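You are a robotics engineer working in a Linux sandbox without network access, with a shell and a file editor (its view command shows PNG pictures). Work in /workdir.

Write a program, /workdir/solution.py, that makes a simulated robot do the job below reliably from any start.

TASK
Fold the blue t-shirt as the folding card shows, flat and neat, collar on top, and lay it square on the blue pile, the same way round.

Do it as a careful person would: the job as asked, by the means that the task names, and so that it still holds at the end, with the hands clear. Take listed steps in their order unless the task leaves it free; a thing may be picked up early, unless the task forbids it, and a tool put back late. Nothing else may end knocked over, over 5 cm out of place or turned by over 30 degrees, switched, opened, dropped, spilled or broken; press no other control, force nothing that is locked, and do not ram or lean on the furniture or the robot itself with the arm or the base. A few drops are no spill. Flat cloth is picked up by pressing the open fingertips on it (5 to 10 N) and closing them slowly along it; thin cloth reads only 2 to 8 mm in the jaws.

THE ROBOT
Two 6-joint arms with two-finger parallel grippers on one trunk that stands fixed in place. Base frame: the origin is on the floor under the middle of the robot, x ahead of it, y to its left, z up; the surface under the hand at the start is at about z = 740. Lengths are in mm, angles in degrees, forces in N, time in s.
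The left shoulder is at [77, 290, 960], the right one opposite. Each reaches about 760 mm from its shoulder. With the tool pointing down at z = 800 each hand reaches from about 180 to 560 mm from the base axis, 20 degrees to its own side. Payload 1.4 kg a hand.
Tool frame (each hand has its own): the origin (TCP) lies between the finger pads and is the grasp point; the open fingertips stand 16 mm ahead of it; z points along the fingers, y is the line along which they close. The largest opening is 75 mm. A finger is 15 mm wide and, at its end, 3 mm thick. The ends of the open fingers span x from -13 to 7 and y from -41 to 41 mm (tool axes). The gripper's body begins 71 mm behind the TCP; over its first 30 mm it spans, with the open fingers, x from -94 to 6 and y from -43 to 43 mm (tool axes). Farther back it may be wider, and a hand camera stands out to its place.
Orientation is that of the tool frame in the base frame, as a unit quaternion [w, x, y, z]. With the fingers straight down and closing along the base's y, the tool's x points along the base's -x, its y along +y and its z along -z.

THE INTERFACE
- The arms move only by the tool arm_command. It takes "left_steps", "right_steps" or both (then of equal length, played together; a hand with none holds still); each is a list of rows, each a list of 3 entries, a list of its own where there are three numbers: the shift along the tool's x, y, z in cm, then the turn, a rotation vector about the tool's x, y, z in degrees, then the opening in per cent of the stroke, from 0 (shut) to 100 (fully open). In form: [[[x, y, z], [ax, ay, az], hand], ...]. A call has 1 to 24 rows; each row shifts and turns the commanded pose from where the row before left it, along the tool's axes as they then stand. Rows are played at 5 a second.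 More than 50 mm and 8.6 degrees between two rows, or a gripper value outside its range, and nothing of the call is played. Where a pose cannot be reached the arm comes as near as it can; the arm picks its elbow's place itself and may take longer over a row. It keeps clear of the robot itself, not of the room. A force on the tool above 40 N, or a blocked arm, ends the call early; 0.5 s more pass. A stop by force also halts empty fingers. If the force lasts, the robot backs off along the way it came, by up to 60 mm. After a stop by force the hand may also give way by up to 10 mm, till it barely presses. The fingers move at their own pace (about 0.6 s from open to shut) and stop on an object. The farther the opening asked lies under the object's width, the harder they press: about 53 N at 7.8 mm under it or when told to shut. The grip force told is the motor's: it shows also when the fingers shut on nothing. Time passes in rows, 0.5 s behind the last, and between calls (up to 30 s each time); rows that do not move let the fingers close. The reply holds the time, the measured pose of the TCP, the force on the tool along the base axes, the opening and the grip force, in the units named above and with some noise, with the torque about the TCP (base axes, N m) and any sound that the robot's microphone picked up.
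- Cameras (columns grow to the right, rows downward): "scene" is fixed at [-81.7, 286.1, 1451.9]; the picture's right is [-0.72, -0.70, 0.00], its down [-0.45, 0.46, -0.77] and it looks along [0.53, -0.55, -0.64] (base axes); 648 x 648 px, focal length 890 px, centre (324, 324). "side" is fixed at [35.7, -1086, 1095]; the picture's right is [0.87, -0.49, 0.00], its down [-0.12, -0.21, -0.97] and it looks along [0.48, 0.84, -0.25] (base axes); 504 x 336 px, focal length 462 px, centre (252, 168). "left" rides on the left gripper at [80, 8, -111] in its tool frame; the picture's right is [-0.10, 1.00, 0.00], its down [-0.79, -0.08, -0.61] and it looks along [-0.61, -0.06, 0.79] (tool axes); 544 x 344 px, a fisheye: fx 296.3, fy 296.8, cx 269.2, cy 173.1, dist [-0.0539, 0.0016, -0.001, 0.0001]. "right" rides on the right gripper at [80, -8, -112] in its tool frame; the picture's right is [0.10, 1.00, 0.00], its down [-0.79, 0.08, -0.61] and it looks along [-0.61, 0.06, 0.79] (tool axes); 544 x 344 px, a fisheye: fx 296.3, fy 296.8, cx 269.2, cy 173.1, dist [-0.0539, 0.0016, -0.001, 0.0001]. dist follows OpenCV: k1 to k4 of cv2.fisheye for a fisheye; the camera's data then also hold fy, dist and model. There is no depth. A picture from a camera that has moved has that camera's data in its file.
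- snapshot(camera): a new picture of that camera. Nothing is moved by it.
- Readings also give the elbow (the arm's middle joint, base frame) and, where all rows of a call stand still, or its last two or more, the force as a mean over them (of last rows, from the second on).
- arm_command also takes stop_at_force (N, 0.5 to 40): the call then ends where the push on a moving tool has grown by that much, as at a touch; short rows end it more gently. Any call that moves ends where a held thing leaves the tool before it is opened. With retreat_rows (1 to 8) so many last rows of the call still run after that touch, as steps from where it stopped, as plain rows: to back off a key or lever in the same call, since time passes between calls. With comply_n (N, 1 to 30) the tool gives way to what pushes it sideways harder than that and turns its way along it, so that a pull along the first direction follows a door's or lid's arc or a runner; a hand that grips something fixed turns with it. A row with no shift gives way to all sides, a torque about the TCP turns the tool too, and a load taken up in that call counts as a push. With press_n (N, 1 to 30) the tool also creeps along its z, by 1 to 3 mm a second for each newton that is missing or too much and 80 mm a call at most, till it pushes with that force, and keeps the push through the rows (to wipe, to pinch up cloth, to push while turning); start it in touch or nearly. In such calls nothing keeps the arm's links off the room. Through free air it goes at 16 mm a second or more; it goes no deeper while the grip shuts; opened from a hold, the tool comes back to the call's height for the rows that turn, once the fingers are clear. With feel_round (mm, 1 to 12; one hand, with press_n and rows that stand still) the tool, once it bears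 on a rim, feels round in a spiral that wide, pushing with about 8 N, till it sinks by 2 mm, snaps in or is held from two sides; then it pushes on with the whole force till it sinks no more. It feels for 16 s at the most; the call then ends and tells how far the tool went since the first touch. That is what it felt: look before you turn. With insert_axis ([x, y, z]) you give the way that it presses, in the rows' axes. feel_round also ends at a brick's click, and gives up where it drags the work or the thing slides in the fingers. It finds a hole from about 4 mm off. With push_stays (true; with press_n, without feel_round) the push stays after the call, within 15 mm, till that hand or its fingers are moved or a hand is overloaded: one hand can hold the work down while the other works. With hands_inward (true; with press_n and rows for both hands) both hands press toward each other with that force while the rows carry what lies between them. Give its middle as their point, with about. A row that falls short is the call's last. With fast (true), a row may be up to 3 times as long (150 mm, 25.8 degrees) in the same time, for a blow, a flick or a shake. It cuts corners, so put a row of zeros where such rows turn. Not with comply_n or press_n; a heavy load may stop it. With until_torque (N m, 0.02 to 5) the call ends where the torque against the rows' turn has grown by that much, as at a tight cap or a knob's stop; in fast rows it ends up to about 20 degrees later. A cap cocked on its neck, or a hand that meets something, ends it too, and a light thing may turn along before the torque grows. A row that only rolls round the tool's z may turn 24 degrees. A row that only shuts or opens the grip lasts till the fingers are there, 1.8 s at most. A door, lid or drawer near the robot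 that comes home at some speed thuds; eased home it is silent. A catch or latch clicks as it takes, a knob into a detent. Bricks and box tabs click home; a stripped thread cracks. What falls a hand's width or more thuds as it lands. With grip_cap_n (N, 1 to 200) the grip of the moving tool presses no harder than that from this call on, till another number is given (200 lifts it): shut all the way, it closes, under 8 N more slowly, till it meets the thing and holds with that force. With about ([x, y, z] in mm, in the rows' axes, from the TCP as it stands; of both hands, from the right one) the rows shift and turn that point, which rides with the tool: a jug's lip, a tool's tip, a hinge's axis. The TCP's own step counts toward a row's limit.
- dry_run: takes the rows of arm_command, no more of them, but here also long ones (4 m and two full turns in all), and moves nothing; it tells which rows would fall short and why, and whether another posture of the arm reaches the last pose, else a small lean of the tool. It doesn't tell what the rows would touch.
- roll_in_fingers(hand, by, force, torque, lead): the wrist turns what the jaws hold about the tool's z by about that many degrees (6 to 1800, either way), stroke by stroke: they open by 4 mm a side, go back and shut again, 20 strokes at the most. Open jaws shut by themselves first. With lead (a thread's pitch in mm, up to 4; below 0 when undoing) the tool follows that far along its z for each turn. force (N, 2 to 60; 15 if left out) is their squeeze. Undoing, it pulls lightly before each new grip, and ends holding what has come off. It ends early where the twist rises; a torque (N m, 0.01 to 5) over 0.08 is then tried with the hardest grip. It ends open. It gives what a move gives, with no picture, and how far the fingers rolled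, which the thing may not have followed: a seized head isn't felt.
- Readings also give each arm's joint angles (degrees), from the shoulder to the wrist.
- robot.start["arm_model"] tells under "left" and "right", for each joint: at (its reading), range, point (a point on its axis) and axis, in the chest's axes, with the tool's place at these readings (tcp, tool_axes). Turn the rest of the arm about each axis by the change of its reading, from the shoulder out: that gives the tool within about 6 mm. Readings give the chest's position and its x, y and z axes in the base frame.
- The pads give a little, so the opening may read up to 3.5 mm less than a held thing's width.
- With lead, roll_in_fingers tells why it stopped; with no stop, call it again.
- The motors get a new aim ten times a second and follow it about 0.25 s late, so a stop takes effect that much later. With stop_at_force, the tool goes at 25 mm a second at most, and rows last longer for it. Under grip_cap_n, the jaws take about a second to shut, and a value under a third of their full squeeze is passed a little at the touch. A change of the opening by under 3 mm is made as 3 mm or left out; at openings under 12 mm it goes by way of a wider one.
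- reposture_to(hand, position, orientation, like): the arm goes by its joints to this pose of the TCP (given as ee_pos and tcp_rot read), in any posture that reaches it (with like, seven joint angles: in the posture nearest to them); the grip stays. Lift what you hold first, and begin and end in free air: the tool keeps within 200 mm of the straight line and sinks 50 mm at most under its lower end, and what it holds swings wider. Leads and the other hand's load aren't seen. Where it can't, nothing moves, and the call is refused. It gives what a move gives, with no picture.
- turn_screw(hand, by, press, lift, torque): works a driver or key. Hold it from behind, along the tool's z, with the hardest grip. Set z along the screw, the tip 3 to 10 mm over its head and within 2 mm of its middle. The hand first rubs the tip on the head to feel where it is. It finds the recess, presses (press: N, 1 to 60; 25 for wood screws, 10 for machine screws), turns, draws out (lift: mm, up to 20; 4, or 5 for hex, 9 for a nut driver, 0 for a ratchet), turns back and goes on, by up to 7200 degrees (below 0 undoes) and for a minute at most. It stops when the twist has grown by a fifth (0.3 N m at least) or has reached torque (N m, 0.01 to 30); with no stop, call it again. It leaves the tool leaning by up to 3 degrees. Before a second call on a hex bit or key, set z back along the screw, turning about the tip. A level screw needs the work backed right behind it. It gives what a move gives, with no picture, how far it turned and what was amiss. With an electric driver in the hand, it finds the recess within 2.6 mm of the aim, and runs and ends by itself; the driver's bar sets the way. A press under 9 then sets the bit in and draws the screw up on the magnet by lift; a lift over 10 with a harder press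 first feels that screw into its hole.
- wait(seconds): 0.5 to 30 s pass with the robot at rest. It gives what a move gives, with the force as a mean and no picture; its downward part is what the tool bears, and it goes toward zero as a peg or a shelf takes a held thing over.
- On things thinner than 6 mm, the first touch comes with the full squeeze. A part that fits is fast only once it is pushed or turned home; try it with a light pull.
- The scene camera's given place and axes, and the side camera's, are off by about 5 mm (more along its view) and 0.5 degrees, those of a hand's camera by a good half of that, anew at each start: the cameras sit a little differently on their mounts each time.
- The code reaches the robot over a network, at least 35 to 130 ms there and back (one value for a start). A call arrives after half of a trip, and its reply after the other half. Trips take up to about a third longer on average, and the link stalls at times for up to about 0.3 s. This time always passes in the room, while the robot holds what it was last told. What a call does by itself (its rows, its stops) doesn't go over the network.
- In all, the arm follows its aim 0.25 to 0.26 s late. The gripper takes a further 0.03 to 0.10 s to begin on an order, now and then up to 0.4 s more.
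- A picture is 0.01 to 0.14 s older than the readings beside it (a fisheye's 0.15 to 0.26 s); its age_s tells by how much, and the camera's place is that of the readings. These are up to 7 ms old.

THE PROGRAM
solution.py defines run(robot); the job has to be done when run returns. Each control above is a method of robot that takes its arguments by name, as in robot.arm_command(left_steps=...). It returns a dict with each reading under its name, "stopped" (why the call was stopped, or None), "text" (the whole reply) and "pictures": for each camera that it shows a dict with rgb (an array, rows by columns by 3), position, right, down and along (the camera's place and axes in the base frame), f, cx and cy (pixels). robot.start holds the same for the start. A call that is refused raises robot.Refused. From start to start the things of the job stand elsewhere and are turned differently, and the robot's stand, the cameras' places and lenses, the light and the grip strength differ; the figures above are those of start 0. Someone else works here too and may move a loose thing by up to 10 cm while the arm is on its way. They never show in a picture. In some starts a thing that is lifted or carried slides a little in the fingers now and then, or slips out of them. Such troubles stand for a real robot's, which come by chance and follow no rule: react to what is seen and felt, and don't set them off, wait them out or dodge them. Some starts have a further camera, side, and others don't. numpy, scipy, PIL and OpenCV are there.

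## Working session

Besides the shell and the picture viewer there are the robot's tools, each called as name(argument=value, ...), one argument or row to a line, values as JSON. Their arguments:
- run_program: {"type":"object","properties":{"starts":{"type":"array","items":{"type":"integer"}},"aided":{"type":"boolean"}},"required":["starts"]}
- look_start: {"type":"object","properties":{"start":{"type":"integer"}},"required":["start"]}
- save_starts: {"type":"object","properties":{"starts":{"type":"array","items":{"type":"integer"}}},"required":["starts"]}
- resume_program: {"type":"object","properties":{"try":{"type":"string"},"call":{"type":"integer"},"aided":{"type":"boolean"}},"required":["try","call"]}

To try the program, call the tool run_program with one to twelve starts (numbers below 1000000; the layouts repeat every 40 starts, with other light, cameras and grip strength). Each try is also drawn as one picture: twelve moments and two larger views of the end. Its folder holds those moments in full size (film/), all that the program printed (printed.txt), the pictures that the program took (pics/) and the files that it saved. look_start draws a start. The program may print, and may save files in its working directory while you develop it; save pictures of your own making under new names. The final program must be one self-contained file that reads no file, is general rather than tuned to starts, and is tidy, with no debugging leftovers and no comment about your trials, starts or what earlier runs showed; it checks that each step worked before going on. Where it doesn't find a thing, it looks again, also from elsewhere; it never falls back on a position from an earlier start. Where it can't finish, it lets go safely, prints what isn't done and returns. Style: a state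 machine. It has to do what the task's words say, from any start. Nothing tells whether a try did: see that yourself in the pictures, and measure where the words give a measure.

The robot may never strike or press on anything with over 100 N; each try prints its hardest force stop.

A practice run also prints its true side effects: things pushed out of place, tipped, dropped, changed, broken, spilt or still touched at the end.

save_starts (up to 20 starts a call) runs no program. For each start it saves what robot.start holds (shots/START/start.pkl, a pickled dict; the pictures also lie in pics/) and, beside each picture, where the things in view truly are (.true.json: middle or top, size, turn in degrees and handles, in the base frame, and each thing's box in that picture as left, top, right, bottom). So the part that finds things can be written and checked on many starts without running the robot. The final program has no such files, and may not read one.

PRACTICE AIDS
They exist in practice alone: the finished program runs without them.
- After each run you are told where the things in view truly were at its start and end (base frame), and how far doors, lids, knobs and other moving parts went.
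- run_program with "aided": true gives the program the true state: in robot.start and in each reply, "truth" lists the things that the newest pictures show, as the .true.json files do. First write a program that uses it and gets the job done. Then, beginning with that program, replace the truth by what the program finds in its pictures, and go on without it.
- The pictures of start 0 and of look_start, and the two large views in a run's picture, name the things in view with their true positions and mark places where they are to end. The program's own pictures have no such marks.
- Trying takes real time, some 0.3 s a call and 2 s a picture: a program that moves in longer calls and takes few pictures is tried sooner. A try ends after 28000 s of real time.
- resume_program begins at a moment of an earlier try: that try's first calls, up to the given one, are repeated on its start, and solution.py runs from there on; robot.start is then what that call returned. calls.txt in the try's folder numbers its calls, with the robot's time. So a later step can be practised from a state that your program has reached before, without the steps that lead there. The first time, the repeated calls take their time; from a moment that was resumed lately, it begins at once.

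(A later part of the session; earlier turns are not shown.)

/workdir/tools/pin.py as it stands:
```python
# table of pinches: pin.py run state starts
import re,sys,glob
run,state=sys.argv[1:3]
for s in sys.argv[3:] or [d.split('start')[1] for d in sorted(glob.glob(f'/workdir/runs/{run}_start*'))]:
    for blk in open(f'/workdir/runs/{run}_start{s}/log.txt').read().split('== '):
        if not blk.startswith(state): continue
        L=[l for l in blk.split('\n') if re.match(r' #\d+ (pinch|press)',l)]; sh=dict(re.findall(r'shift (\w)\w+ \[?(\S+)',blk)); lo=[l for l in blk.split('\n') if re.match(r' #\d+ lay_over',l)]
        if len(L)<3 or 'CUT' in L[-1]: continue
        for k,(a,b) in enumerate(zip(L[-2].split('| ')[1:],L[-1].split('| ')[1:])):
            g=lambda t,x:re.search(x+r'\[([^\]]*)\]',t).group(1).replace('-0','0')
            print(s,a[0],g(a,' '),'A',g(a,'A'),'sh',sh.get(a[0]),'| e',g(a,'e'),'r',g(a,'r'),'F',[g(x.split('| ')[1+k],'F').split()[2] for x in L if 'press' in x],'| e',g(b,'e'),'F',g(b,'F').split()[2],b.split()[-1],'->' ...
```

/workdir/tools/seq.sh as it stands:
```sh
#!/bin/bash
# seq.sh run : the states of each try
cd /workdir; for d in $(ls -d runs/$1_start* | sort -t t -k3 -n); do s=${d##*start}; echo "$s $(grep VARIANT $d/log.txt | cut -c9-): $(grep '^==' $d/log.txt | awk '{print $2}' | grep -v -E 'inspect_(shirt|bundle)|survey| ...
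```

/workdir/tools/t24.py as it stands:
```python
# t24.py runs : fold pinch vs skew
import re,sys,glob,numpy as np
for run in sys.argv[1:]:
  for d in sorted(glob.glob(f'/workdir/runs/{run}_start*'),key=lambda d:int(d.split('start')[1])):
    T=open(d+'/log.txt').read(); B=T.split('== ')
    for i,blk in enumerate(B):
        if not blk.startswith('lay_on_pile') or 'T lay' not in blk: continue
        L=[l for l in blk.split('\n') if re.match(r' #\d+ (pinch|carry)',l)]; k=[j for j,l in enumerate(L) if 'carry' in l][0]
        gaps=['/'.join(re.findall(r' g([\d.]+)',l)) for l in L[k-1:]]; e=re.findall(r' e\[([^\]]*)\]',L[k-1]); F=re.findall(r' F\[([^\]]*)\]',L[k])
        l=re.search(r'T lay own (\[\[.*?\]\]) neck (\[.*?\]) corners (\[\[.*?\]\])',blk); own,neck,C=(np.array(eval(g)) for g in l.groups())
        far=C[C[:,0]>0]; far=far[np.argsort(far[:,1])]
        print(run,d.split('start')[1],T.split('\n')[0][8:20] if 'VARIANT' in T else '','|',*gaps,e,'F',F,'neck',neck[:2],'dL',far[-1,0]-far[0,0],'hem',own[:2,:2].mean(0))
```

run_program(
  starts=[0,3,7,17,23,24,25,28,29,34,38,4],
  aided=true,
)

```text
start 0: the program ran to its end; ended at 185 s after 115 calls; force stops 0; side effects: none; picture: runs/024_start0/film.png
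truly, at the start (base frame, mm): blue t-shirt middle [465.0, -4.0, 742.0], its own corners (two of the hem, then the upper outer ends) [[268.0, -211.0, 742.0], [207.0, 117.0, 742.0], [531.0, 265.0, 743.0], [625.0, -231.0, 743.0]], the middle of its top edge [664.0, 34.0, 742.0], 100% lying open; folded blue t-shirt middle [312.0, -438.0, 792.0], turned -84.0 degrees; folded blue t-shirt middle [324.0, -433.0, 771.0], turned -83.0 degrees; folded blue t-shirt middle [318.0, -431.0, 750.0], turned -85.0 degrees
truly, at the end (base frame, mm): blue t-shirt middle [468.0, -11.0, 747.0], its own corners (two of the hem, then the upper outer ends) [[249.0, -71.0, 748.0], [243.0, -1.0, 746.0], [594.0, -59.0, 761.0], [583.0, 76.0, 751.0]], the middle of its top edge [661.0, 28.0, 742.0], 46% lying open; folded blue t-shirt middle [312.0, -438.0, 792.0], turned -84.0 degrees; folded blue t-shirt middle [324.0, -433.0, 771.0], turned -83.0 degrees; folded blue t-shirt middle [318.0, -431.0, 750.0], turned -85.0 degrees; folding card middle [608.0, -539.0, 873.0], turned -100.0 degrees; grey tote middle [596.0, 600.0, 777.0], turned 0.0 degrees

start 3: the program ran to its end; ended at 236 s after 124 calls; force stops 0; side effects: none; picture: runs/024_start3/film.png
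truly, at the start (base frame, mm): blue t-shirt middle [425.0, 40.0, 742.0], its own corners (two of the hem, then the upper outer ends) [[196.0, -131.0, 742.0], [191.0, 202.0, 742.0], [534.0, 293.0, 742.0], [544.0, -210.0, 743.0]], the middle of its top edge [628.0, 43.0, 742.0], 100% lying open; folded blue t-shirt middle [378.0, -363.0, 792.0], turned -109.0 degrees; folded blue t-shirt middle [386.0, -370.0, 771.0], turned -107.0 degrees; folded blue t-shirt middle [382.0, -361.0, 750.0], turned -110.0 degrees
truly, at the end (base frame, mm): blue t-shirt middle [359.0, -357.0, 816.0], its own corners (two of the hem, then the upper outer ends) [[468.0, -349.0, 807.0], [412.0, -431.0, 809.0], [412.0, -317.0, 817.0], [389.0, -430.0, 829.0]], the middle of its top edge [465.0, -393.0, 804.0], 26% lying open; folded blue t-shirt middle [378.0, -363.0, 792.0], turned -108.0 degrees; folded blue t-shirt middle [386.0, -370.0, 771.0], turned -107.0 degrees; folded blue t-shirt middle [382.0, -361.0, 750.0], turned -110.0 degrees; folding card middle [700.0, -444.0, 873.0], turned -83.0 degrees

start 7: the program ran to its end; ended at 214 s after 122 calls; force stops 0; side effects: none; picture: runs/024_start7/film.png
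truly, at the start (base frame, mm): blue t-shirt middle [447.0, 48.0, 742.0], its own corners (two of the hem, then the upper outer ends) [[206.0, -104.0, 742.0], [226.0, 228.0, 742.0], [576.0, 294.0, 743.0], [547.0, -210.0, 743.0]], the middle of its top edge [650.0, 37.0, 742.0], 100% lying open; folded blue t-shirt middle [323.0, -371.0, 792.0], turned -87.0 degrees; folded blue t-shirt middle [336.0, -370.0, 771.0], turned -86.0 degrees; folded blue t-shirt middle [330.0, -367.0, 750.0], turned -89.0 degrees
truly, at the end (base frame, mm): blue t-shirt middle [299.0, -374.0, 816.0], its own corners (two of the hem, then the upper outer ends) [[377.0, -324.0, 804.0], [387.0, -422.0, 814.0], [371.0, -326.0, 821.0], [354.0, -423.0, 827.0]], the middle of its top edge [407.0, -352.0, 804.0], 26% lying open; folded blue t-shirt middle [323.0, -371.0, 792.0], turned -87.0 degrees; folded blue t-shirt middle [336.0, -370.0, 771.0], turned -86.0 degrees; folded blue t-shirt middle [330.0, -367.0, 750.0], turned -89.0 degrees

start 17: the program ran to its end; ended at 218 s after 124 calls; force stops 0; side effects: none; picture: runs/024_start17/film.png
truly, at the start (base frame, mm): blue t-shirt middle [438.0, 39.0, 742.0], its own corners (two of the hem, then the upper outer ends) [[205.0, -126.0, 742.0], [208.0, 207.0, 742.0], [555.0, 290.0, 743.0], [550.0, -215.0, 743.0]], the middle of its top edge [641.0, 37.0, 742.0], 100% lying open; folded blue t-shirt middle [318.0, -428.0, 792.0], turned -90.0 degrees; folded blue t-shirt middle [331.0, -429.0, 771.0], turned -89.0 degrees; folded blue t-shirt middle [322.0, -426.0, 750.0], turned -92.0 degrees
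truly, at the end (base frame, mm): blue t-shirt middle [292.0, -425.0, 820.0], its own corners (two of the hem, then the upper outer ends) [[369.0, -397.0, 805.0], [375.0, -482.0, 815.0], [337.0, -365.0, 818.0], [347.0, -476.0, 830.0]], the middle of its top edge [403.0, -404.0, 804.0], 24% lying open; folded blue t-shirt middle [318.0, -428.0, 792.0], turned -90.0 degrees; folded blue t-shirt middle [331.0, -429.0, 771.0], turned -89.0 degrees; folded blue t-shirt middle [322.0, -426.0, 750.0], turned -92.0 degrees; folding card middle [636.0, -526.0, 873.0], turned -73.0 degrees

start 23: the program ran to its end; ended at 230 s after 133 calls; force stops 0; side effects: none; picture: runs/024_start23/film.png
truly, at the start (base frame, mm): blue t-shirt middle [435.0, 44.0, 742.0], its own corners (two of the hem, then the upper outer ends) [[188.0, -99.0, 742.0], [221.0, 233.0, 742.0], [574.0, 284.0, 743.0], [524.0, -218.0, 743.0]], the middle of its top edge [637.0, 24.0, 742.0], 100% lying open; folded blue t-shirt middle [300.0, -420.0, 792.0], turned -84.0 degrees; folded blue t-shirt middle [313.0, -416.0, 771.0], turned -83.0 degrees; folded blue t-shirt middle [306.0, -413.0, 750.0], turned -85.0 degrees
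truly, at the end (base frame, mm): blue t-shirt middle [281.0, -420.0, 815.0], its own corners (two of the hem, then the upper outer ends) [[332.0, -362.0, 807.0], [345.0, -511.0, 830.0], [367.0, -382.0, 806.0], [339.0, -458.0, 819.0]], the middle of its top edge [392.0, -386.0, 804.0], 29% lying open; folded blue t-shirt middle [300.0, -420.0, 792.0], turned -84.0 degrees; folded blue t-shirt middle [313.0, -416.0, 771.0], turned -83.0 degrees; folded blue t-shirt middle [306.0, -413.0, 750.0], turned -85.0 degrees; folding card middle [634.0, -498.0, 873.0], turned -73.0 degrees

start 24: the program ran to its end; ended at 219 s after 122 calls; force stops 0; side effects: none; picture: runs/024_start24/film.png
truly, at the start (base frame, mm): blue t-shirt middle [433.0, 17.0, 742.0], its own corners (two of the hem, then the upper outer ends) [[215.0, -166.0, 742.0], [190.0, 166.0, 742.0], [528.0, 278.0, 743.0], [567.0, -226.0, 743.0]], the middle of its top edge [635.0, 33.0, 742.0], 100% lying open; folded blue t-shirt middle [335.0, -365.0, 792.0], turned -71.0 degrees; folded blue t-shirt middle [346.0, -364.0, 771.0], turned -70.0 degrees; folded blue t-shirt middle [338.0, -359.0, 750.0], turned -72.0 degrees
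truly, at the end (base frame, mm): blue t-shirt middle [323.0, -374.0, 816.0], its own corners (two of the hem, then the upper outer ends) [[371.0, -259.0, 806.0], [392.0, -426.0, 819.0], [365.0, -320.0, 813.0], [396.0, -387.0, 811.0]], the middle of its top edge [439.0, -361.0, 804.0], 31% lying open; folded blue t-shirt middle [335.0, -365.0, 792.0], turned -71.0 degrees; folded blue t-shirt middle [346.0, -364.0, 771.0], turned -70.0 degrees; folded blue t-shirt middle [338.0, -359.0, 750.0], turned -72.0 degrees

start 25: the program ran to its end; ended at 254 s after 151 calls; force stops 0; side effects: none; picture: runs/024_start25/film.png
truly, at the start (base frame, mm): blue t-shirt middle [444.0, 54.0, 742.0], its own corners (two of the hem, then the upper outer ends) [[211.0, -110.0, 742.0], [215.0, 223.0, 742.0], [559.0, 304.0, 741.0], [556.0, -200.0, 743.0]], the middle of its top edge [647.0, 52.0, 742.0], 100% lying open; folded blue t-shirt middle [330.0, -392.0, 792.0], turned -86.0 degrees; folded blue t-shirt middle [343.0, -389.0, 771.0], turned -85.0 degrees; folded blue t-shirt middle [337.0, -386.0, 750.0], turned -87.0 degrees
truly, at the end (base frame, mm): blue t-shirt middle [304.0, -402.0, 818.0], its own corners (two of the hem, then the upper outer ends) [[385.0, -336.0, 810.0], [414.0, -464.0, 811.0], [355.0, -345.0, 825.0], [348.0, -464.0, 827.0]], the middle of its top edge [408.0, -415.0, 812.0], 25% lying open; folded blue t-shirt middle [330.0, -391.0, 792.0], turned -86.0 degrees; folded blue t-shirt middle [343.0, -389.0, 771.0], turned -85.0 degrees; folded blue t-shirt middle [337.0, -386.0, 750.0], turned -87.0 degrees

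start 28: the program ran to its end; ended at 241 s after 142 calls; force stops 0; side effects: none; picture: runs/024_start28/film.png
truly, at the start (base frame, mm): blue t-shirt middle [426.0, 15.0, 742.0], its own corners (two of the hem, then the upper outer ends) [[203.0, -163.0, 742.0], [187.0, 170.0, 742.0], [528.0, 273.0, 743.0], [553.0, -231.0, 743.0]], the middle of its top edge [629.0, 25.0, 742.0], 100% lying open; folded blue t-shirt middle [316.0, -370.0, 792.0], turned -100.0 degrees; folded blue t-shirt middle [325.0, -380.0, 771.0], turned -98.0 degrees; folded blue t-shirt middle [320.0, -374.0, 750.0], turned -101.0 degrees
truly, at the end (base frame, mm): blue t-shirt middle [303.0, -371.0, 816.0], its own corners (two of the hem, then the upper outer ends) [[384.0, -322.0, 804.0], [359.0, -465.0, 806.0], [381.0, -357.0, 805.0], [369.0, -426.0, 823.0]], the middle of its top edge [414.0, -403.0, 804.0], 28% lying open; folded blue t-shirt middle [316.0, -370.0, 792.0], turned -99.0 degrees; folded blue t-shirt middle [325.0, -380.0, 771.0], turned -98.0 degrees; folded blue t-shirt middle [320.0, -374.0, 750.0], turned -101.0 degrees; folding card middle [610.0, -515.0, 873.0], turned -92.0 degrees

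start 29: the program ran to its end; ended at 235 s after 141 calls; force stops 0; side effects: none; picture: runs/024_start29/film.png
truly, at the start (base frame, mm): blue t-shirt middle [461.0, 54.0, 742.0], its own corners (two of the hem, then the upper outer ends) [[244.0, -130.0, 742.0], [217.0, 202.0, 742.0], [555.0, 315.0, 743.0], [596.0, -188.0, 743.0]], the middle of its top edge [663.0, 70.0, 742.0], 100% lying open; folded blue t-shirt middle [315.0, -375.0, 792.0], turned -92.0 degrees; folded blue t-shirt middle [325.0, -378.0, 771.0], turned -91.0 degrees; folded blue t-shirt middle [319.0, -374.0, 750.0], turned -94.0 degrees
truly, at the end (base frame, mm): blue t-shirt middle [298.0, -379.0, 817.0], its own corners (two of the hem, then the upper outer ends) [[354.0, -332.0, 813.0], [357.0, -456.0, 809.0], [370.0, -354.0, 803.0], [346.0, -441.0, 833.0]], the middle of its top edge [422.0, -382.0, 804.0], 30% lying open; folded blue t-shirt middle [315.0, -375.0, 792.0], turned -92.0 degrees; folded blue t-shirt middle [325.0, -378.0, 771.0], turned -91.0 degrees; folded blue t-shirt middle [319.0, -374.0, 750.0], turned -94.0 degrees; folding card middle [660.0, -469.0, 873.0], turned -79.0 degrees

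start 34: the program ran to its end; ended at 289 s after 165 calls; force stops 0; side effects: none; picture: runs/024_start34/film.png
truly, at the start (base frame, mm): blue t-shirt middle [436.0, 66.0, 742.0], its own corners (two of the hem, then the upper outer ends) [[203.0, -99.0, 742.0], [206.0, 234.0, 742.0], [553.0, 317.0, 743.0], [549.0, -188.0, 743.0]], the middle of its top edge [639.0, 64.0, 742.0], 100% lying open; folded blue t-shirt middle [301.0, -439.0, 792.0], turned -93.0 degrees; folded blue t-shirt middle [311.0, -443.0, 771.0], turned -92.0 degrees; folded blue t-shirt middle [305.0, -439.0, 750.0], turned -94.0 degrees
truly, at the end (base frame, mm): blue t-shirt middle [289.0, -455.0, 820.0], its own corners (two of the hem, then the upper outer ends) [[369.0, -438.0, 805.0], [339.0, -489.0, 807.0], [363.0, -389.0, 809.0], [349.0, -520.0, 813.0]], the middle of its top edge [409.0, -473.0, 804.0], 25% lying open; folded blue t-shirt middle [301.0, -439.0, 792.0], turned -93.0 degrees; folded blue t-shirt middle [311.0, -443.0, 771.0], turned -92.0 degrees; folded blue t-shirt middle [305.0, -439.0, 750.0], turned -95.0 degrees; folding card middle [652.0, -481.0, 873.0], turned -79.0 degrees

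start 38: the program ran to its end; ended at 256 s after 145 calls; force stops 0; side effects: none; picture: runs/024_start38/film.png
truly, at the start (base frame, mm): blue t-shirt middle [416.0, 92.0, 742.0], its own corners (two of the hem, then the upper outer ends) [[196.0, -90.0, 742.0], [174.0, 243.0, 742.0], [514.0, 352.0, 743.0], [548.0, -152.0, 743.0]], the middle of its top edge [618.0, 106.0, 742.0], 100% lying open; folded blue t-shirt middle [302.0, -366.0, 792.0], turned -83.0 degrees; folded blue t-shirt middle [314.0, -361.0, 771.0], turned -82.0 degrees; folded blue t-shirt middle [307.0, -358.0, 750.0], turned -85.0 degrees
truly, at the end (base frame, mm): blue t-shirt middle [268.0, -361.0, 816.0], its own corners (two of the hem, then the upper outer ends) [[350.0, -304.0, 813.0], [389.0, -451.0, 809.0], [269.0, -293.0, 812.0], [317.0, -407.0, 819.0]], the middle of its top edge [368.0, -318.0, 812.0], 27% lying open; folded blue t-shirt middle [301.0, -366.0, 792.0], turned -83.0 degrees; folded blue t-shirt middle [314.0, -361.0, 771.0], turned -82.0 degrees; folded blue t-shirt middle [307.0, -358.0, 750.0], turned -85.0 degrees; folding card middle [675.0, -441.0, 873.0], turned -92.0 degrees

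start 4: the program ran to its end; ended at 222 s after 122 calls; force stops 0; side effects: none; picture: runs/024_start4/film.png
truly, at the start (base frame, mm): blue t-shirt middle [440.0, 88.0, 742.0], its own corners (two of the hem, then the upper outer ends) [[255.0, -129.0, 742.0], [175.0, 194.0, 742.0], [491.0, 361.0, 743.0], [612.0, -129.0, 743.0]], the middle of its top edge [637.0, 137.0, 742.0], 100% lying open; folded blue t-shirt middle [352.0, -346.0, 792.0], turned -79.0 degrees; folded blue t-shirt middle [364.0, -340.0, 771.0], turned -78.0 degrees; folded blue t-shirt middle [357.0, -336.0, 750.0], turned -81.0 degrees
truly, at the end (base frame, mm): blue t-shirt middle [328.0, -343.0, 813.0], its own corners (two of the hem, then the upper outer ends) [[396.0, -255.0, 812.0], [418.0, -452.0, 779.0], [382.0, -312.0, 808.0], [385.0, -364.0, 812.0]], the middle of its top edge [444.0, -304.0, 804.0], 32% lying open; folded blue t-shirt middle [352.0, -346.0, 792.0], turned -79.0 degrees; folded blue t-shirt middle [364.0, -340.0, 771.0], turned -78.0 degrees; folded blue t-shirt middle [357.0, -336.0, 750.0], turned -81.0 degrees; folding card middle [624.0, -478.0, 873.0], turned -92.0 degrees
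```

```bash
cd /workdir; tools/seq.sh 024; python3 tools/t24.py 024 | cut -c5-; python3 tools/pin.py 024 fold_hem | sed 's/ A / /;s/ 30 0 sh/ sh/'; K=1.1 N=6 python3 tools/top.py v/a.png $(for s in 3 4 7 17 23 24 25 28 29 34 38; do echo 024:$s; done)
```

```text
0 0 22 6: sidex2 hemx6  GIVEUP could not fold the hem up [0!] 
3 0 30 2: sidex2 make_room hem turnx3 lay ip   [0!] neck [92 -2 2] corners [[78 -91] [92 89] [-103 86] [-115 -82]] top 36
4 1 22 2: sidex2 make_room hem turnx3 lay ip   [0!] neck [98 24 2] corners [[-112 -81] [82 -96] [85 104] [-118 98]] top 34
7 1 30 2: sidex2 make_room hem turnx3 lay ip   [0!] neck [85 15 2] corners [[-116 -76] [83 -97] [66 102] [-121 74]] top 36
17 1 22 2: sidex2 make_room hem turnx3 lay ip   [0!] neck [85 24 2] corners [[-115 -69] [92 -67] [93 79] [-112 72]] top 47
23 0 22 2: sidex2 tuck_in make_room hem turnx3 lay ip   [0!] neck [95 24 2] corners [[-110 -76] [92 -97] [74 112] [-123 74]] top 34
24 1 30 6: sidex2 make_room hem turnx3 lay ip   [0!] neck [100 -30 2] corners [[-117 -77] [78 -118] [94 91] [-101 85]] top 38
25 0 30 6: sidex2 hemx2 turnx3 layx2 ip   [0!] neck [76 -29 10] corners [[-106 -79] [59 -116] [59 85] [-111 78]] top 40
28 1 22 6: sidex2 make_room hem turnx3 layx2 ip   [0!] neck [102 -17 2] corners [[78 -113] [105 83] [-105 79] [-110 -69]] top 40
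29 1 30 2: sidex2 tuck_in hemx2 turnx3 lay ip   [0!] neck [107 -3 2] corners [[90 -113] [106 79] [-106 83] [-116 -72]] top 38
34 0 30 2: sidex2 make_room hem tuck_in hemx2 turnx3 lay ip   [0!] neck [110 -28 2] corners [[101 -108] [106 64] [-95 56] [-109 -73]] top 46
38 0 22 2: sidex2 make_room hem turnx3 layx2 ip   [0!] neck [72 39 10] corners [[-105 -83] [77 -95] [59 110] [-116 85]] top 42
3 0 30 2 | 6.8/7.1 6.5/6.8 6.5/6.8 6.5/6.5 ['-1 1 -6', '-4 -0 -6'] F ['-1 0 -2', '0 0 -0'] neck [89  0] dL 12 hem [67.5 -5. ]
4 1 22 2 | 6.4/8.1 6.2/4.1 6.2/3.9 6.0/3.9 ['1 -1 -5', '-4 -2 -8'] F ['-2 -1 -2', '-0 1 -2'] neck [98 24] dL 4 hem [ 52.5 -19. ]
7 1 30 2 | 7.6/8.4 7.0/8.2 7.0/8.1 6.9/8.2 ['1 -1 -10', '1 -2 -3'] F ['0 -1 -1', '0 1 -1'] neck [84 12] dL -14 hem [58.5 -6. ]
17 1 22 2 | 7.1/8.5 6.7/8.3 6.7/7.8 6.4/7.8 ['-3 -2 -12', '-4 2 -11'] F ['-1 -1 -1', '-0 0 -2'] neck [85 22] dL 3 hem [ 53.5 -13. ]
23 0 22 2 | 6.4/6.7 6.1/6.4 6.1/6.4 5.8/6.1 ['-2 -2 -8', '-3 -0 -8'] F ['2 0 4', '0 0 -1'] neck [96 22] dL -15 hem [ 36.  -20.5]
24 1 30 6 | 7.7/7.4 7.6/2.9 7.6/2.7 7.6/2.7 ['-3 -1 -6', '0 -1 -6'] F ['-1 -0 -1', '0 -2 -1'] neck [ 98 -31] dL 18 hem [49.5  5.5]
25 0 30 6 | 7.2/7.0 6.8/3.6 6.8/3.5 6.6/3.5 ['-1 -3 -8', '5 0 -5'] F ['0 0 -1', '0 0 -1'] neck [ 74 -29] dL -2 hem [ 68. -14.]
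28 1 22 6 | 7.1/6.9 6.7/6.4 6.7/6.4 6.7/6.4 ['1 -3 -8', '1 2 -10'] F ['-0 -1 -1', '-1 2 -2'] neck [101 -18] dL 29 hem [ 57.5 -15. ]
29 1 30 2 | 7.2/6.8 7.0/4.0 6.9/3.9 6.8/3.8 ['3 1 -3', '-5 2 -15'] F ['1 -1 -3', '3 -0 2'] neck [105  -4] dL 17 hem [ 39.5 -18. ]
34 0 30 2 | 7.3/7.0 7.1/3.7 7.0/3.4 7.0/3.0 ['-8 -2 -12', '-1 1 -7'] F ['0 -0 -1', '0 0 -2'] neck [111 -30] dL 7 hem [ 54.  -22.5]
38 0 22 2 | 7.5/7.8 6.9/7.2 6.6/7.2 6.6/7.2 ['3 -2 -8', '-4 5 -14'] F ['2 0 0', '-0 1 -2'] neck [71 36] dL -16 hem [ 67.  -19.5]
0 r 269 -109 750 98 sh -4.5 | e -9 -7 -10 r 0 -1 2 F ['3', '11'] | e -9 -7 -11 F 5 g2.1 -> 
0 l 257 18 750 -82 sh 1.5 | e -7 10 -7 r -1 -3 -1 F ['10', '11'] | e -4 8 -8 F 6 g0.0 -> 
0 r 277 -111 750 100 sh -2.5 | e -8 -6 -11 r 0 -1 2 F ['3', '12'] | e -7 -6 -11 F 5 g2.6 -> 
0 l 258 15 750 -80 sh 1 | e -6 11 -7 r -1 -3 -1 F ['13', '8'] | e -4 10 -8 F 9 g0.0 -> 
0 r 279 -111 750 100 sh 0.5 | e -12 -9 -10 r 1 -1 2 F ['4', '10'] | e -8 -9 -11 F 10 g2.6 -> 
0 l 258 15 750 -80 sh 1 | e -7 10 -7 r -1 -3 -1 F ['15', '10'] | e -6 9 -8 F 6 g0.0 -> 
0 r 284 -111 750 100 sh 3 | e -10 -9 -11 r 1 -2 2 F ['2', '15', '14'] | e -8 -8 -11 F 8 g3.1 -> 
0 l 257 15 750 -80 sh -1 | e -8 12 -7 r -1 -3 -1 F ['16', '10', '11'] | e -6 12 -8 F 10 g0.0 -> 
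0 r 291 -111 750 102 sh 7.3 | e -7 -6 -10 r 1 -1 2 F ['4', '16', '13'] | e -9 -7 -12 F 9 g2.3 -> 
0 l 256 13 750 -78 sh -1.5 | e -7 11 -7 r -1 -3 -1 F ['18', '10', '14'] | e -7 10 -8 F 9 g0.0 -> 
17 r 260 1 750 85 sh -9.5 | e -6 -7 -8 r -1 -2 2 F ['7', '12', '10'] | e -11 -5 -8 F 6 g2.3 -> 2.3
17 l 282 128 750 -95 sh 1.5 | e -9 6 -9 r -1 -1 -2 F ['2', '15', '12'] | e -17 6 -9 F 5 g2.3 -> 2.1
23 r 253 -5 750 86 sh -4.5 | e 0 -2 -2 r 0 -1 1 F ['12', '8'] | e -2 1 -2 F 8 g5.2 -> 4.9
23 l 274 122 750 -94 sh 7.5 | e -6 3 -6 r -1 -1 -1 F ['8', '11'] | e -8 2 -6 F 7 g3.2 -> 2.3
24 r 274 -61 750 94 sh 0.5 | e -4 -2 -4 r 1 -1 1 F ['10'] | e -12 0 -5 F 7 g3.2 -> 3.2
24 l 269 67 750 -86 sh 5.5 | e -5 4 -4 r -1 -1 -1 F ['9'] | e -11 1 -5 F 8 g3.8 -> 3.6
25 r 236 3 750 91 sh -2.5 | e -3 -5 -5 r 1 -2 1 F ['8', '11', '11'] | e -5 -3 -5 F 5 g5.1 -> 
25 l 247 131 750 -89 29 0 sh 10.5 | e -10 9 -7 r -1 -2 -2 F ['5', '13', '10'] | e -10 9 -8 F 9 g2.0 -> 
25 r 238 4 750 91 sh -2 | e -5 -7 -6 r 1 -2 1 F ['8', '14', '12'] | e -7 -4 -6 F 4 g5.2 -> 5.1
25 l 254 132 750 -89 28 0 sh 15.5 | e -8 7 -7 r -1 -2 -2 F ['10', '11', '11'] | e -8 6 -8 F 2 g2.0 -> 2.0
28 r 276 -56 750 94 sh -0.5 | e -4 -5 -4 r 1 -2 1 F ['9'] | e -14 -3 -5 F 10 g4.6 -> 4.4
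28 l 266 71 750 -86 sh -2.5 | e -7 7 -7 r -1 -2 -2 F ['8'] | e -17 6 -8 F 10 g3.0 -> 2.8
29 r 256 -20 750 94 sh 0.5 | e 1 -4 -4 r 1 -1 0 F ['9', '11', '11'] | e -9 -1 -3 F 7 g3.1 -> 
29 l 253 108 750 -86 sh 6.5 | e -10 7 -9 r -1 -2 -2 F ['4', '13', '10'] | e -20 8 -11 F 3 g1.8 -> 
29 r 267 -19 750 95 sh 3.5 | e -2 -5 -5 r 1 -1 0 F ['9', '11'] | e -13 -5 -5 F 9 g3.1 -> 3.1
29 l 258 109 750 -85 sh 4.5 | e -12 9 -10 r -1 -2 -2 F ['4', '12'] | e -21 9 -11 F 9 g1.5 -> 1.3
3 r 267 -17 750 90 sh -1.5 | e -6 -9 -7 r 1 -2 1 F ['7', '11'] | e -7 -6 -7 F 8 g2.8 -> 2.8
3 l 266 111 750 -90 sh -0.5 | e -7 4 -4 r -1 -1 -2 F ['9', '11'] | e -7 1 -4 F 6 g5.9 -> 5.6
34 r 254 -1 750 90 sh -1.5 | e -4 -6 -7 r 1 -2 1 F ['7', '11'] | e -8 -5 -7 F 8 g2.2 -> 
34 l 275 127 750 -90 sh 18.5 | e -5 4 -7 r -1 -1 -1 F ['7', '9'] | e -10 3 -7 F 8 g2.0 -> 
34 r 258 -5 750 91 sh 4.5 | e -9 -8 -8 r 1 -2 2 F ['8', '10'] | e -9 -7 -8 F 10 g6.2 -> 
34 l 258 123 750 -89 sh 6.5 | e -9 6 -7 r 0 -2 -2 F ['7', '11'] | e -9 4 -7 F 8 g0.8 -> 
34 r 264 -8 750 92 sh 4 | e -9 -9 -9 r 1 -2 2 F ['7', '13'] | e -10 -8 -9 F 8 g6.2 -> 3.4
34 l 257 120 750 -88 sh 2.5 | e -8 7 -7 r 0 -2 -2 F ['8', '12'] | e -8 5 -7 F 9 g1.7 -> 1.6
38 r 262 23 750 91 sh -7.5 | e -2 -6 -4 r 0 -1 1 F ['9', '11'] | e -3 -1 -3 F 6 g6.3 -> 4.8
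38 l 271 180 750 -89 sh 5.5 | e -5 2 -5 r -1 0 -1 F ['6', '9'] | e -13 1 -5 F 8 g6.0 -> 5.1
4 r 294 -6 750 106 sh 1.4 | e 0 0 -1 r 1 0 0 F ['9'] | e -8 1 0 F 10 g7.1 -> 3.7
4 l 252 145 749 -74 26 0 sh 2.4 | e -9 5 -6 r -1 -2 -1 F ['8'] | e -18 1 -7 F 5 g3.7 -> 3.7
7 r 253 10 750 84 sh -10.4 | e -6 -7 -5 r -1 -2 2 F ['9', '11'] | e -9 -2 -6 F 7 g2.9 -> 2.9
7 l 289 135 750 -96 sh 11.4 | e -4 3 -4 r -1 -1 -1 F ['7', '10'] | e -13 2 -4 F 9 g3.6 -> 3.6
```

View /workdir/v/a.png

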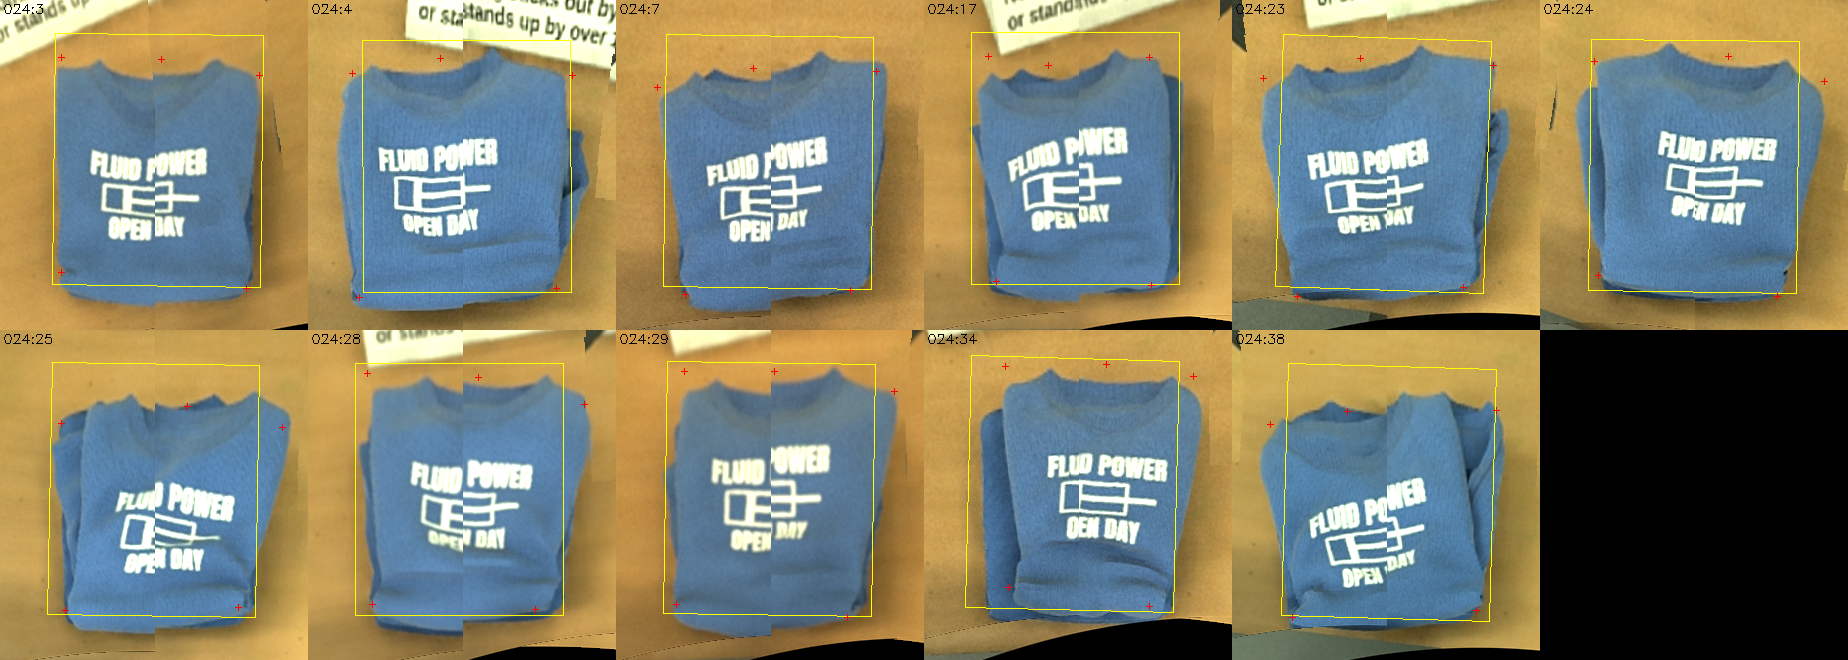

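```bash
cd /workdir; CROP=.3,.72,.3,.9 python3 tools/pv.py v/a.png 220 024 "3 7 4 24 29 34 23" held_left hang_left held_right hang_right; CROP=.3,.72,.3,.9 python3 tools/pv.py v/b.png 220 024 "0 3 25 34 7 29 24" held_left:0 held_right:0
```

```text
(no output)
```

View /workdir/v/a.png

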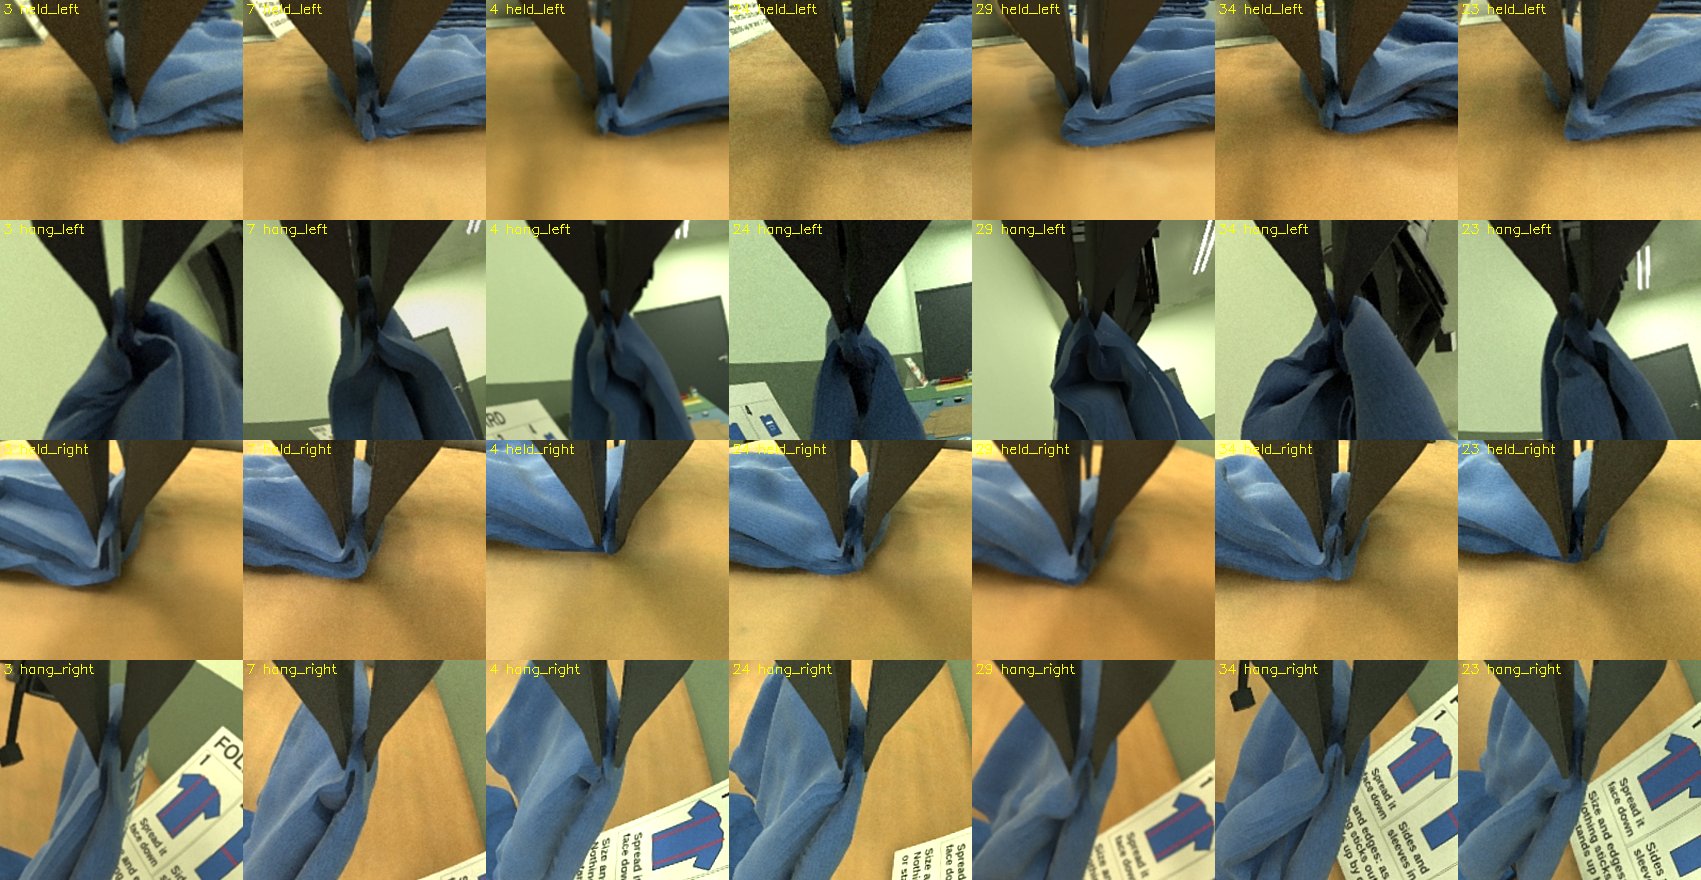

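View /workdir/v/b.png

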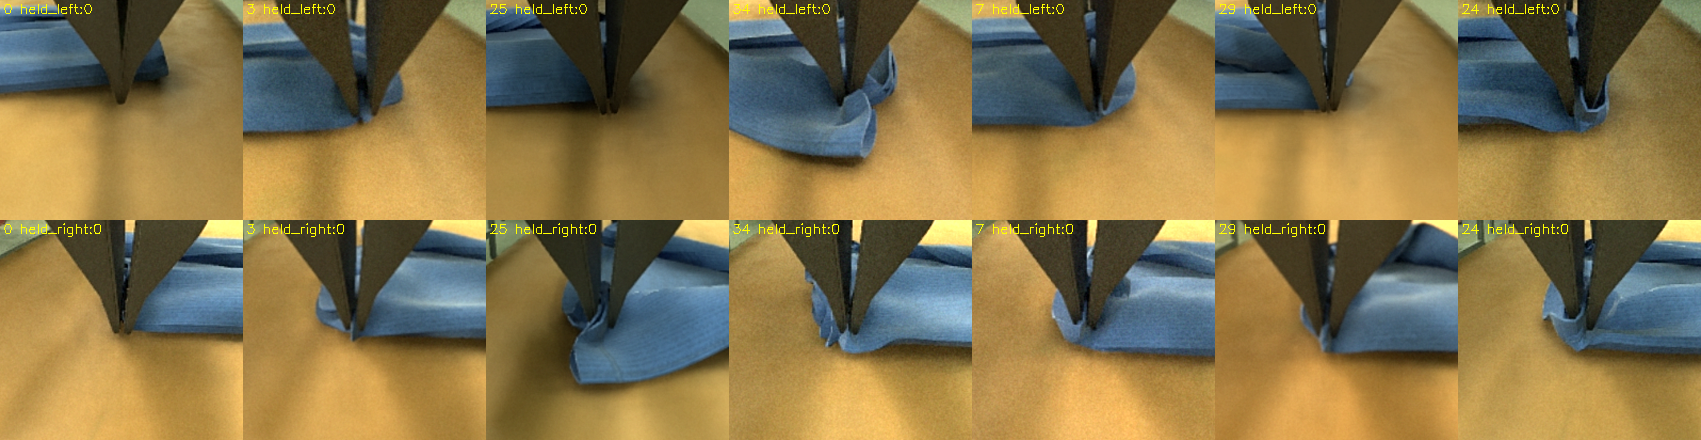

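```bash
cd /workdir; for s in 24 34 3; do echo -- $s; awk '/== lay_on_pile/{p=1} p' runs/024_start$s/log.txt | grep -E 'press|pinch|carry|tips|lay_on|T ' | sed 's/own.*neck/neck/' | cut -c1-200 | tail -12; done; for s in 0 3 4 7 17 23 24 25 28 29 34 38; do grep -B6 '== fold_hem' runs/024_start$s/log.txt | grep -E '^ shirt' | head -1 | sed "s/^/$s/;s/array//g"; done
```

```text
-- 24
 #98 press t185 | r [486 -100 754] A[91 34 0] e[-6 -2 -6] r[0 -1 1] F[-2 -1 5] g43.6 | l [497 22 754] A[-89 38 0] e[-6 3 -6] r[-1 -1 -1] F[-2 2 6] g44.3 
 #99 press t186 | r [486 -100 754] A[91 34 0] e[-7 -3 -8] r[0 -1 2] F[-2 -1 12] g43.6 | l [497 22 754] A[-89 38 0] e[-6 3 -8] r[-1 -1 -1] F[-1 2 11] g44.3 
 #100 pinch t189 | r [475 -101 754] A[91 34 0] e[-3 -1 -6] r[-0 -0 2] F[4 -0 5] g7.7 | l [486 22 754] A[-89 38 0] e[0 -1 -6] r[-1 0 -0] F[4 -1 6] g7.4 
 #103 carry t192 | r [392 -109 1064] A[90 36 -2] e[0 5 4] r[0 1 -0] F[-1 -0 -1] g7.6 | l [389 26 1064] A[-89 38 0] e[3 -4 4] r[0 1 1] F[0 -2 -1] g2.9 
 #104 carry t196 | r [473 -388 1058] A[90 8 -18] e[-5 9 -4] r[1 2 2] F[-5 3 -4] g7.6 | l [428 -261 1058] A[-69 66 2] e[1 3 -5] r[-0 -1 -1] F[-4 6 -4] g2.7 
 T hang neck [133, -27, 43] corners [[50, -75], [107, -112], [153, 70], [62, 81]] top 269
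 tips [array([124., 71., 251]), array([122., -57., 252])]
 #109 carry t204 | r [270 -461 822] A[80 -8 11] e[-0 7 -0] r[2 2 1] F[2 2 1] g7.6 | l [224 -333 822] A[-79 44 -8] e[8 -2 7] r[1 1 1] F[-3 8 1] g2.7 
 T lay neck [98, -31, 2] corners [[-99, -83], [76, -118], [94, 89], [-95, 89]] top 37
 tips [array([-87., 61., 27]), array([-91., -62., 20])]
 #113 lay_on_pile t208 | r [279 -500 902] A[75 -12 11] e[4 3 2] r[1 1 -0] F[0 1 -1] g35.6 | l [207 -297 902] A[-79 44 -8] e[3 -2 6] r[0 1 -0] F[2 -6 1] g35.5 
 T FINAL neck [100, -30, 2] corners [[-117, -77], [78, -118], [94, 91], [-101, 85]] top 38
-- 34
 #141 press t254 | r [494 -93 754] A[85 34 0] e[-8 -2 -11] r[1 -1 2] F[0 -1 5] g43.7 | l [501 7 754] A[-95 38 0] e[-5 3 -6] r[-0 -1 -1] F[1 1 7] g43.6 
 #142 press t255 | r [494 -93 754] A[85 34 0] e[-9 -3 -14] r[0 -1 2] F[-1 -1 8] g43.6 | l [501 7 754] A[-95 38 0] e[-6 3 -8] r[-0 -1 -1] F[-2 1 10] g43.6 
 #143 pinch t258 | r [483 -92 754] A[85 34 0] e[-8 -2 -12] r[-1 -1 2] F[4 0 8] g7.3 | l [490 8 754] A[-95 38 0] e[-1 1 -7] r[0 0 -1] F[4 -0 6] g7.0 
 #146 carry t260 | r [392 -86 1064] A[85 34 0] e[4 1 3] r[-0 1 -0] F[0 -0 -1] g7.1 | l [401 17 1064] A[-95 38 1] e[2 -4 1] r[0 1 0] F[0 0 -2] g3.7 
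 #147 carry t266 | r [411 -500 1061] A[75 10 -18] e[-0 4 -5] r[1 1 1] F[-4 3 -3] g7.0 | l [414 -396 1061] A[-66 106 -6] e[-4 -2 -5] r[-1 -1 1] F[-4 9 -0] g3.4 
 T hang neck [151, -15, 52] corners [[147, -95], [151, 52], [77, 62], [59, -60]] top 281
 tips [array([107., 47., 254]), array([113., -51., 254])]
 #152 carry t275 | r [195 -494 822] A[67 -4 12] e[6 1 -1] r[2 2 -0] F[1 1 2] g7.0 | l [198 -390 822] A[-100 64 -12] e[13 -3 11] r[2 1 1] F[-2 7 2] g3.0 
 T lay neck [111, -30, 2] corners [[100, -110], [107, 62], [-91, 52], [-96, -71]] top 45
 tips [array([-93., 42., 31]), array([-97., -59., 19])]
 #156 lay_on_pile t278 | r [190 -534 902] A[62 -8 16] e[4 -2 -1] r[1 1 -1] F[0 0 -2] g36.1 | l [195 -350 902] A[-100 64 -12] e[1 -4 3] r[-0 1 1] F[2 -4 0] g36.0 
 T FINAL neck [110, -28, 2] corners [[101, -108], [106, 64], [-95, 56], [-109, -73]] top 46
-- 3
 #100 press t190 | r [497 -80 754] A[91 34 0] e[-6 -0 -6] r[1 -1 1] F[-3 -1 6] g43.7 | l [500 37 754] A[-89 38 0] e[-5 1 -5] r[-1 -1 -1] F[1 1 6] g44.0 
 #101 press t191 | r [497 -80 754] A[91 34 0] e[-7 -0 -8] r[1 -1 1] F[-3 -2 10] g43.7 | l [500 37 754] A[-89 38 0] e[-5 2 -7] r[-1 -1 -1] F[-3 2 9] g44.0 
 #102 pinch t193 | r [486 -80 754] A[91 34 0] e[-1 1 -6] r[0 0 1] F[5 0 7] g6.8 | l [489 37 754] A[-89 38 0] e[-4 -0 -6] r[0 0 -2] F[5 0 9] g7.1 
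 #105 carry t196 | r [399 -84 1064] A[91 36 -2] e[-1 1 4] r[-0 1 -0] F[-1 0 -2] g6.5 | l [396 37 1064] A[-89 38 0] e[4 -3 1] r[0 1 1] F[0 0 -0] g6.8 
 #106 carry t202 | r [473 -452 1047] A[68 29 -18] e[-2 6 -2] r[-0 1 1] F[-4 4 -4] g6.5 | l [509 -337 1047] A[-58 106 -10] e[-8 -4 -6] r[-1 -1 -0] F[-6 9 -0] g6.8 
 T hang neck [148, 3, 50] corners [[126, -87], [161, 70], [98, 65], [73, -75]] top 267
 tips [array([109., 61., 240]), array([115., -49., 244])]
 #111 carry t212 | r [267 -388 822] A[71 30 0] e[7 -0 3] r[1 1 -1] F[3 -1 1] g6.5 | l [303 -273 822] A[-108 44 1] e[5 -5 8] r[0 1 1] F[0 0 2] g6.5 
 T lay neck [89, 0, 2] corners [[78, -91], [90, 90], [-90, 85], [-91, -83]] top 47
 tips [array([-95., 58., 28]), array([-91., -58., 23])]
 #115 lay_on_pile t224 | r [251 -425 902] A[68 24 3] e[7 -3 2] r[0 -0 -2] F[1 1 -2] g36.3 | l [311 -233 902] A[-108 44 1] e[1 -4 -3] r[-0 0 1] F[-0 -0 -1] g35.6 
 T FINAL neck [92, -2, 2] corners [[78, -91], [92, 89], [-103, 86], [-115, -82]] top 36
0 shirt [242.9 -49.2] 8.2 (1, -1) {1: ([71.5, 79.9]), -1: ([70.2, 91.6])} None
3 shirt [245.5 45.5] 0.5 (1, -1) {1: ([79.9, 85.8]), -1: ([77.7, 88.2])} None
4 shirt [260.2 59.9] 15.7 (1, -1) {1: ([108., 86]), -1: ([96.2, 81.6])} None
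7 shirt [257.6 71.8] -6.3 (1, -1) {1: ([84.5, 86 ]), -1: ([79.2, 88.7])} None
17 shirt [261.9 62.7] -5.1 (1, -1) {1: ([77.9, 78.9]), -1: ([73.1, 85 ])} None
23 shirt [239.7 57.8] -3.8 (1, -1) {1: ([84.6, 86.3]), -1: ([79.4, 84.7])} None
24 shirt [255.8 3.1] 4.4 (1, -1) {1: ([83.4, 85.3]), -1: ([85.3, 85.2])} None
25 shirt [215.2 63.8] 0.8 (1, -1) {1: ([79.6, 78.5]), -1: ([74.4, 86 ])} None
28 shirt [260.1 4.5] 3.6 (1, -1) {1: ([81.4, 87.5]), -1: ([76.5, 90.3])} None
29 shirt [238.1 44.6] 4.1 (1, -1) {1: ([79.5, 87.9]), -1: ([82.6, 83.6])} None
34 shirt [234.6 78.5] -0.4 (1, -1) {1: ([64.4, 54.5]), -1: ([95.1, 93.4])} None
38 shirt [245.3 101 ] 1.4 (1, -1) {1: ([102.8, 78 ]), -1: ([102.8, 77.4])} None
```

```bash
cd /workdir; cat tools/t18.py; python3 tools/t18.py 024 v/a.png 0 3 4 7 17 23 24 25 28 29 34 38
```

```text
# first picture pair after both sides are in
import sys; sys.path.insert(0,'/workdir/tools'); from dv import *
run=sys.argv[1]; rows=[]; ims=[]
for s in sys.argv[3:]:
    st=states(run,s); k=[i for i,(n,d) in enumerate(st) if d['name']=='fold_hem'][0]
    n0,n1=st[k-1][0],st[k][0]; err=restore(st[k][1]['eyes'])['error']
    vs=[mkview(f,c,err) for n,c,f in pics(run,s,n0,n1)]
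    im=shot(vs[0],344)[40:,90:450].astype(np.float32); im=np.clip(im*min(2.5,200/np.percentile(im.max(2),85)),0,255).astype(np.uint8)
    cv2.putText(im,s+' '+open(f'runs/{run}_start{s}/log.txt').readline().strip()[8:],(3,15),0,.5,(0,255,255),1); ims.append(im)
grid([ims[i:i+4] for i in range(0,len(ims),4)],sys.argv[2])
```

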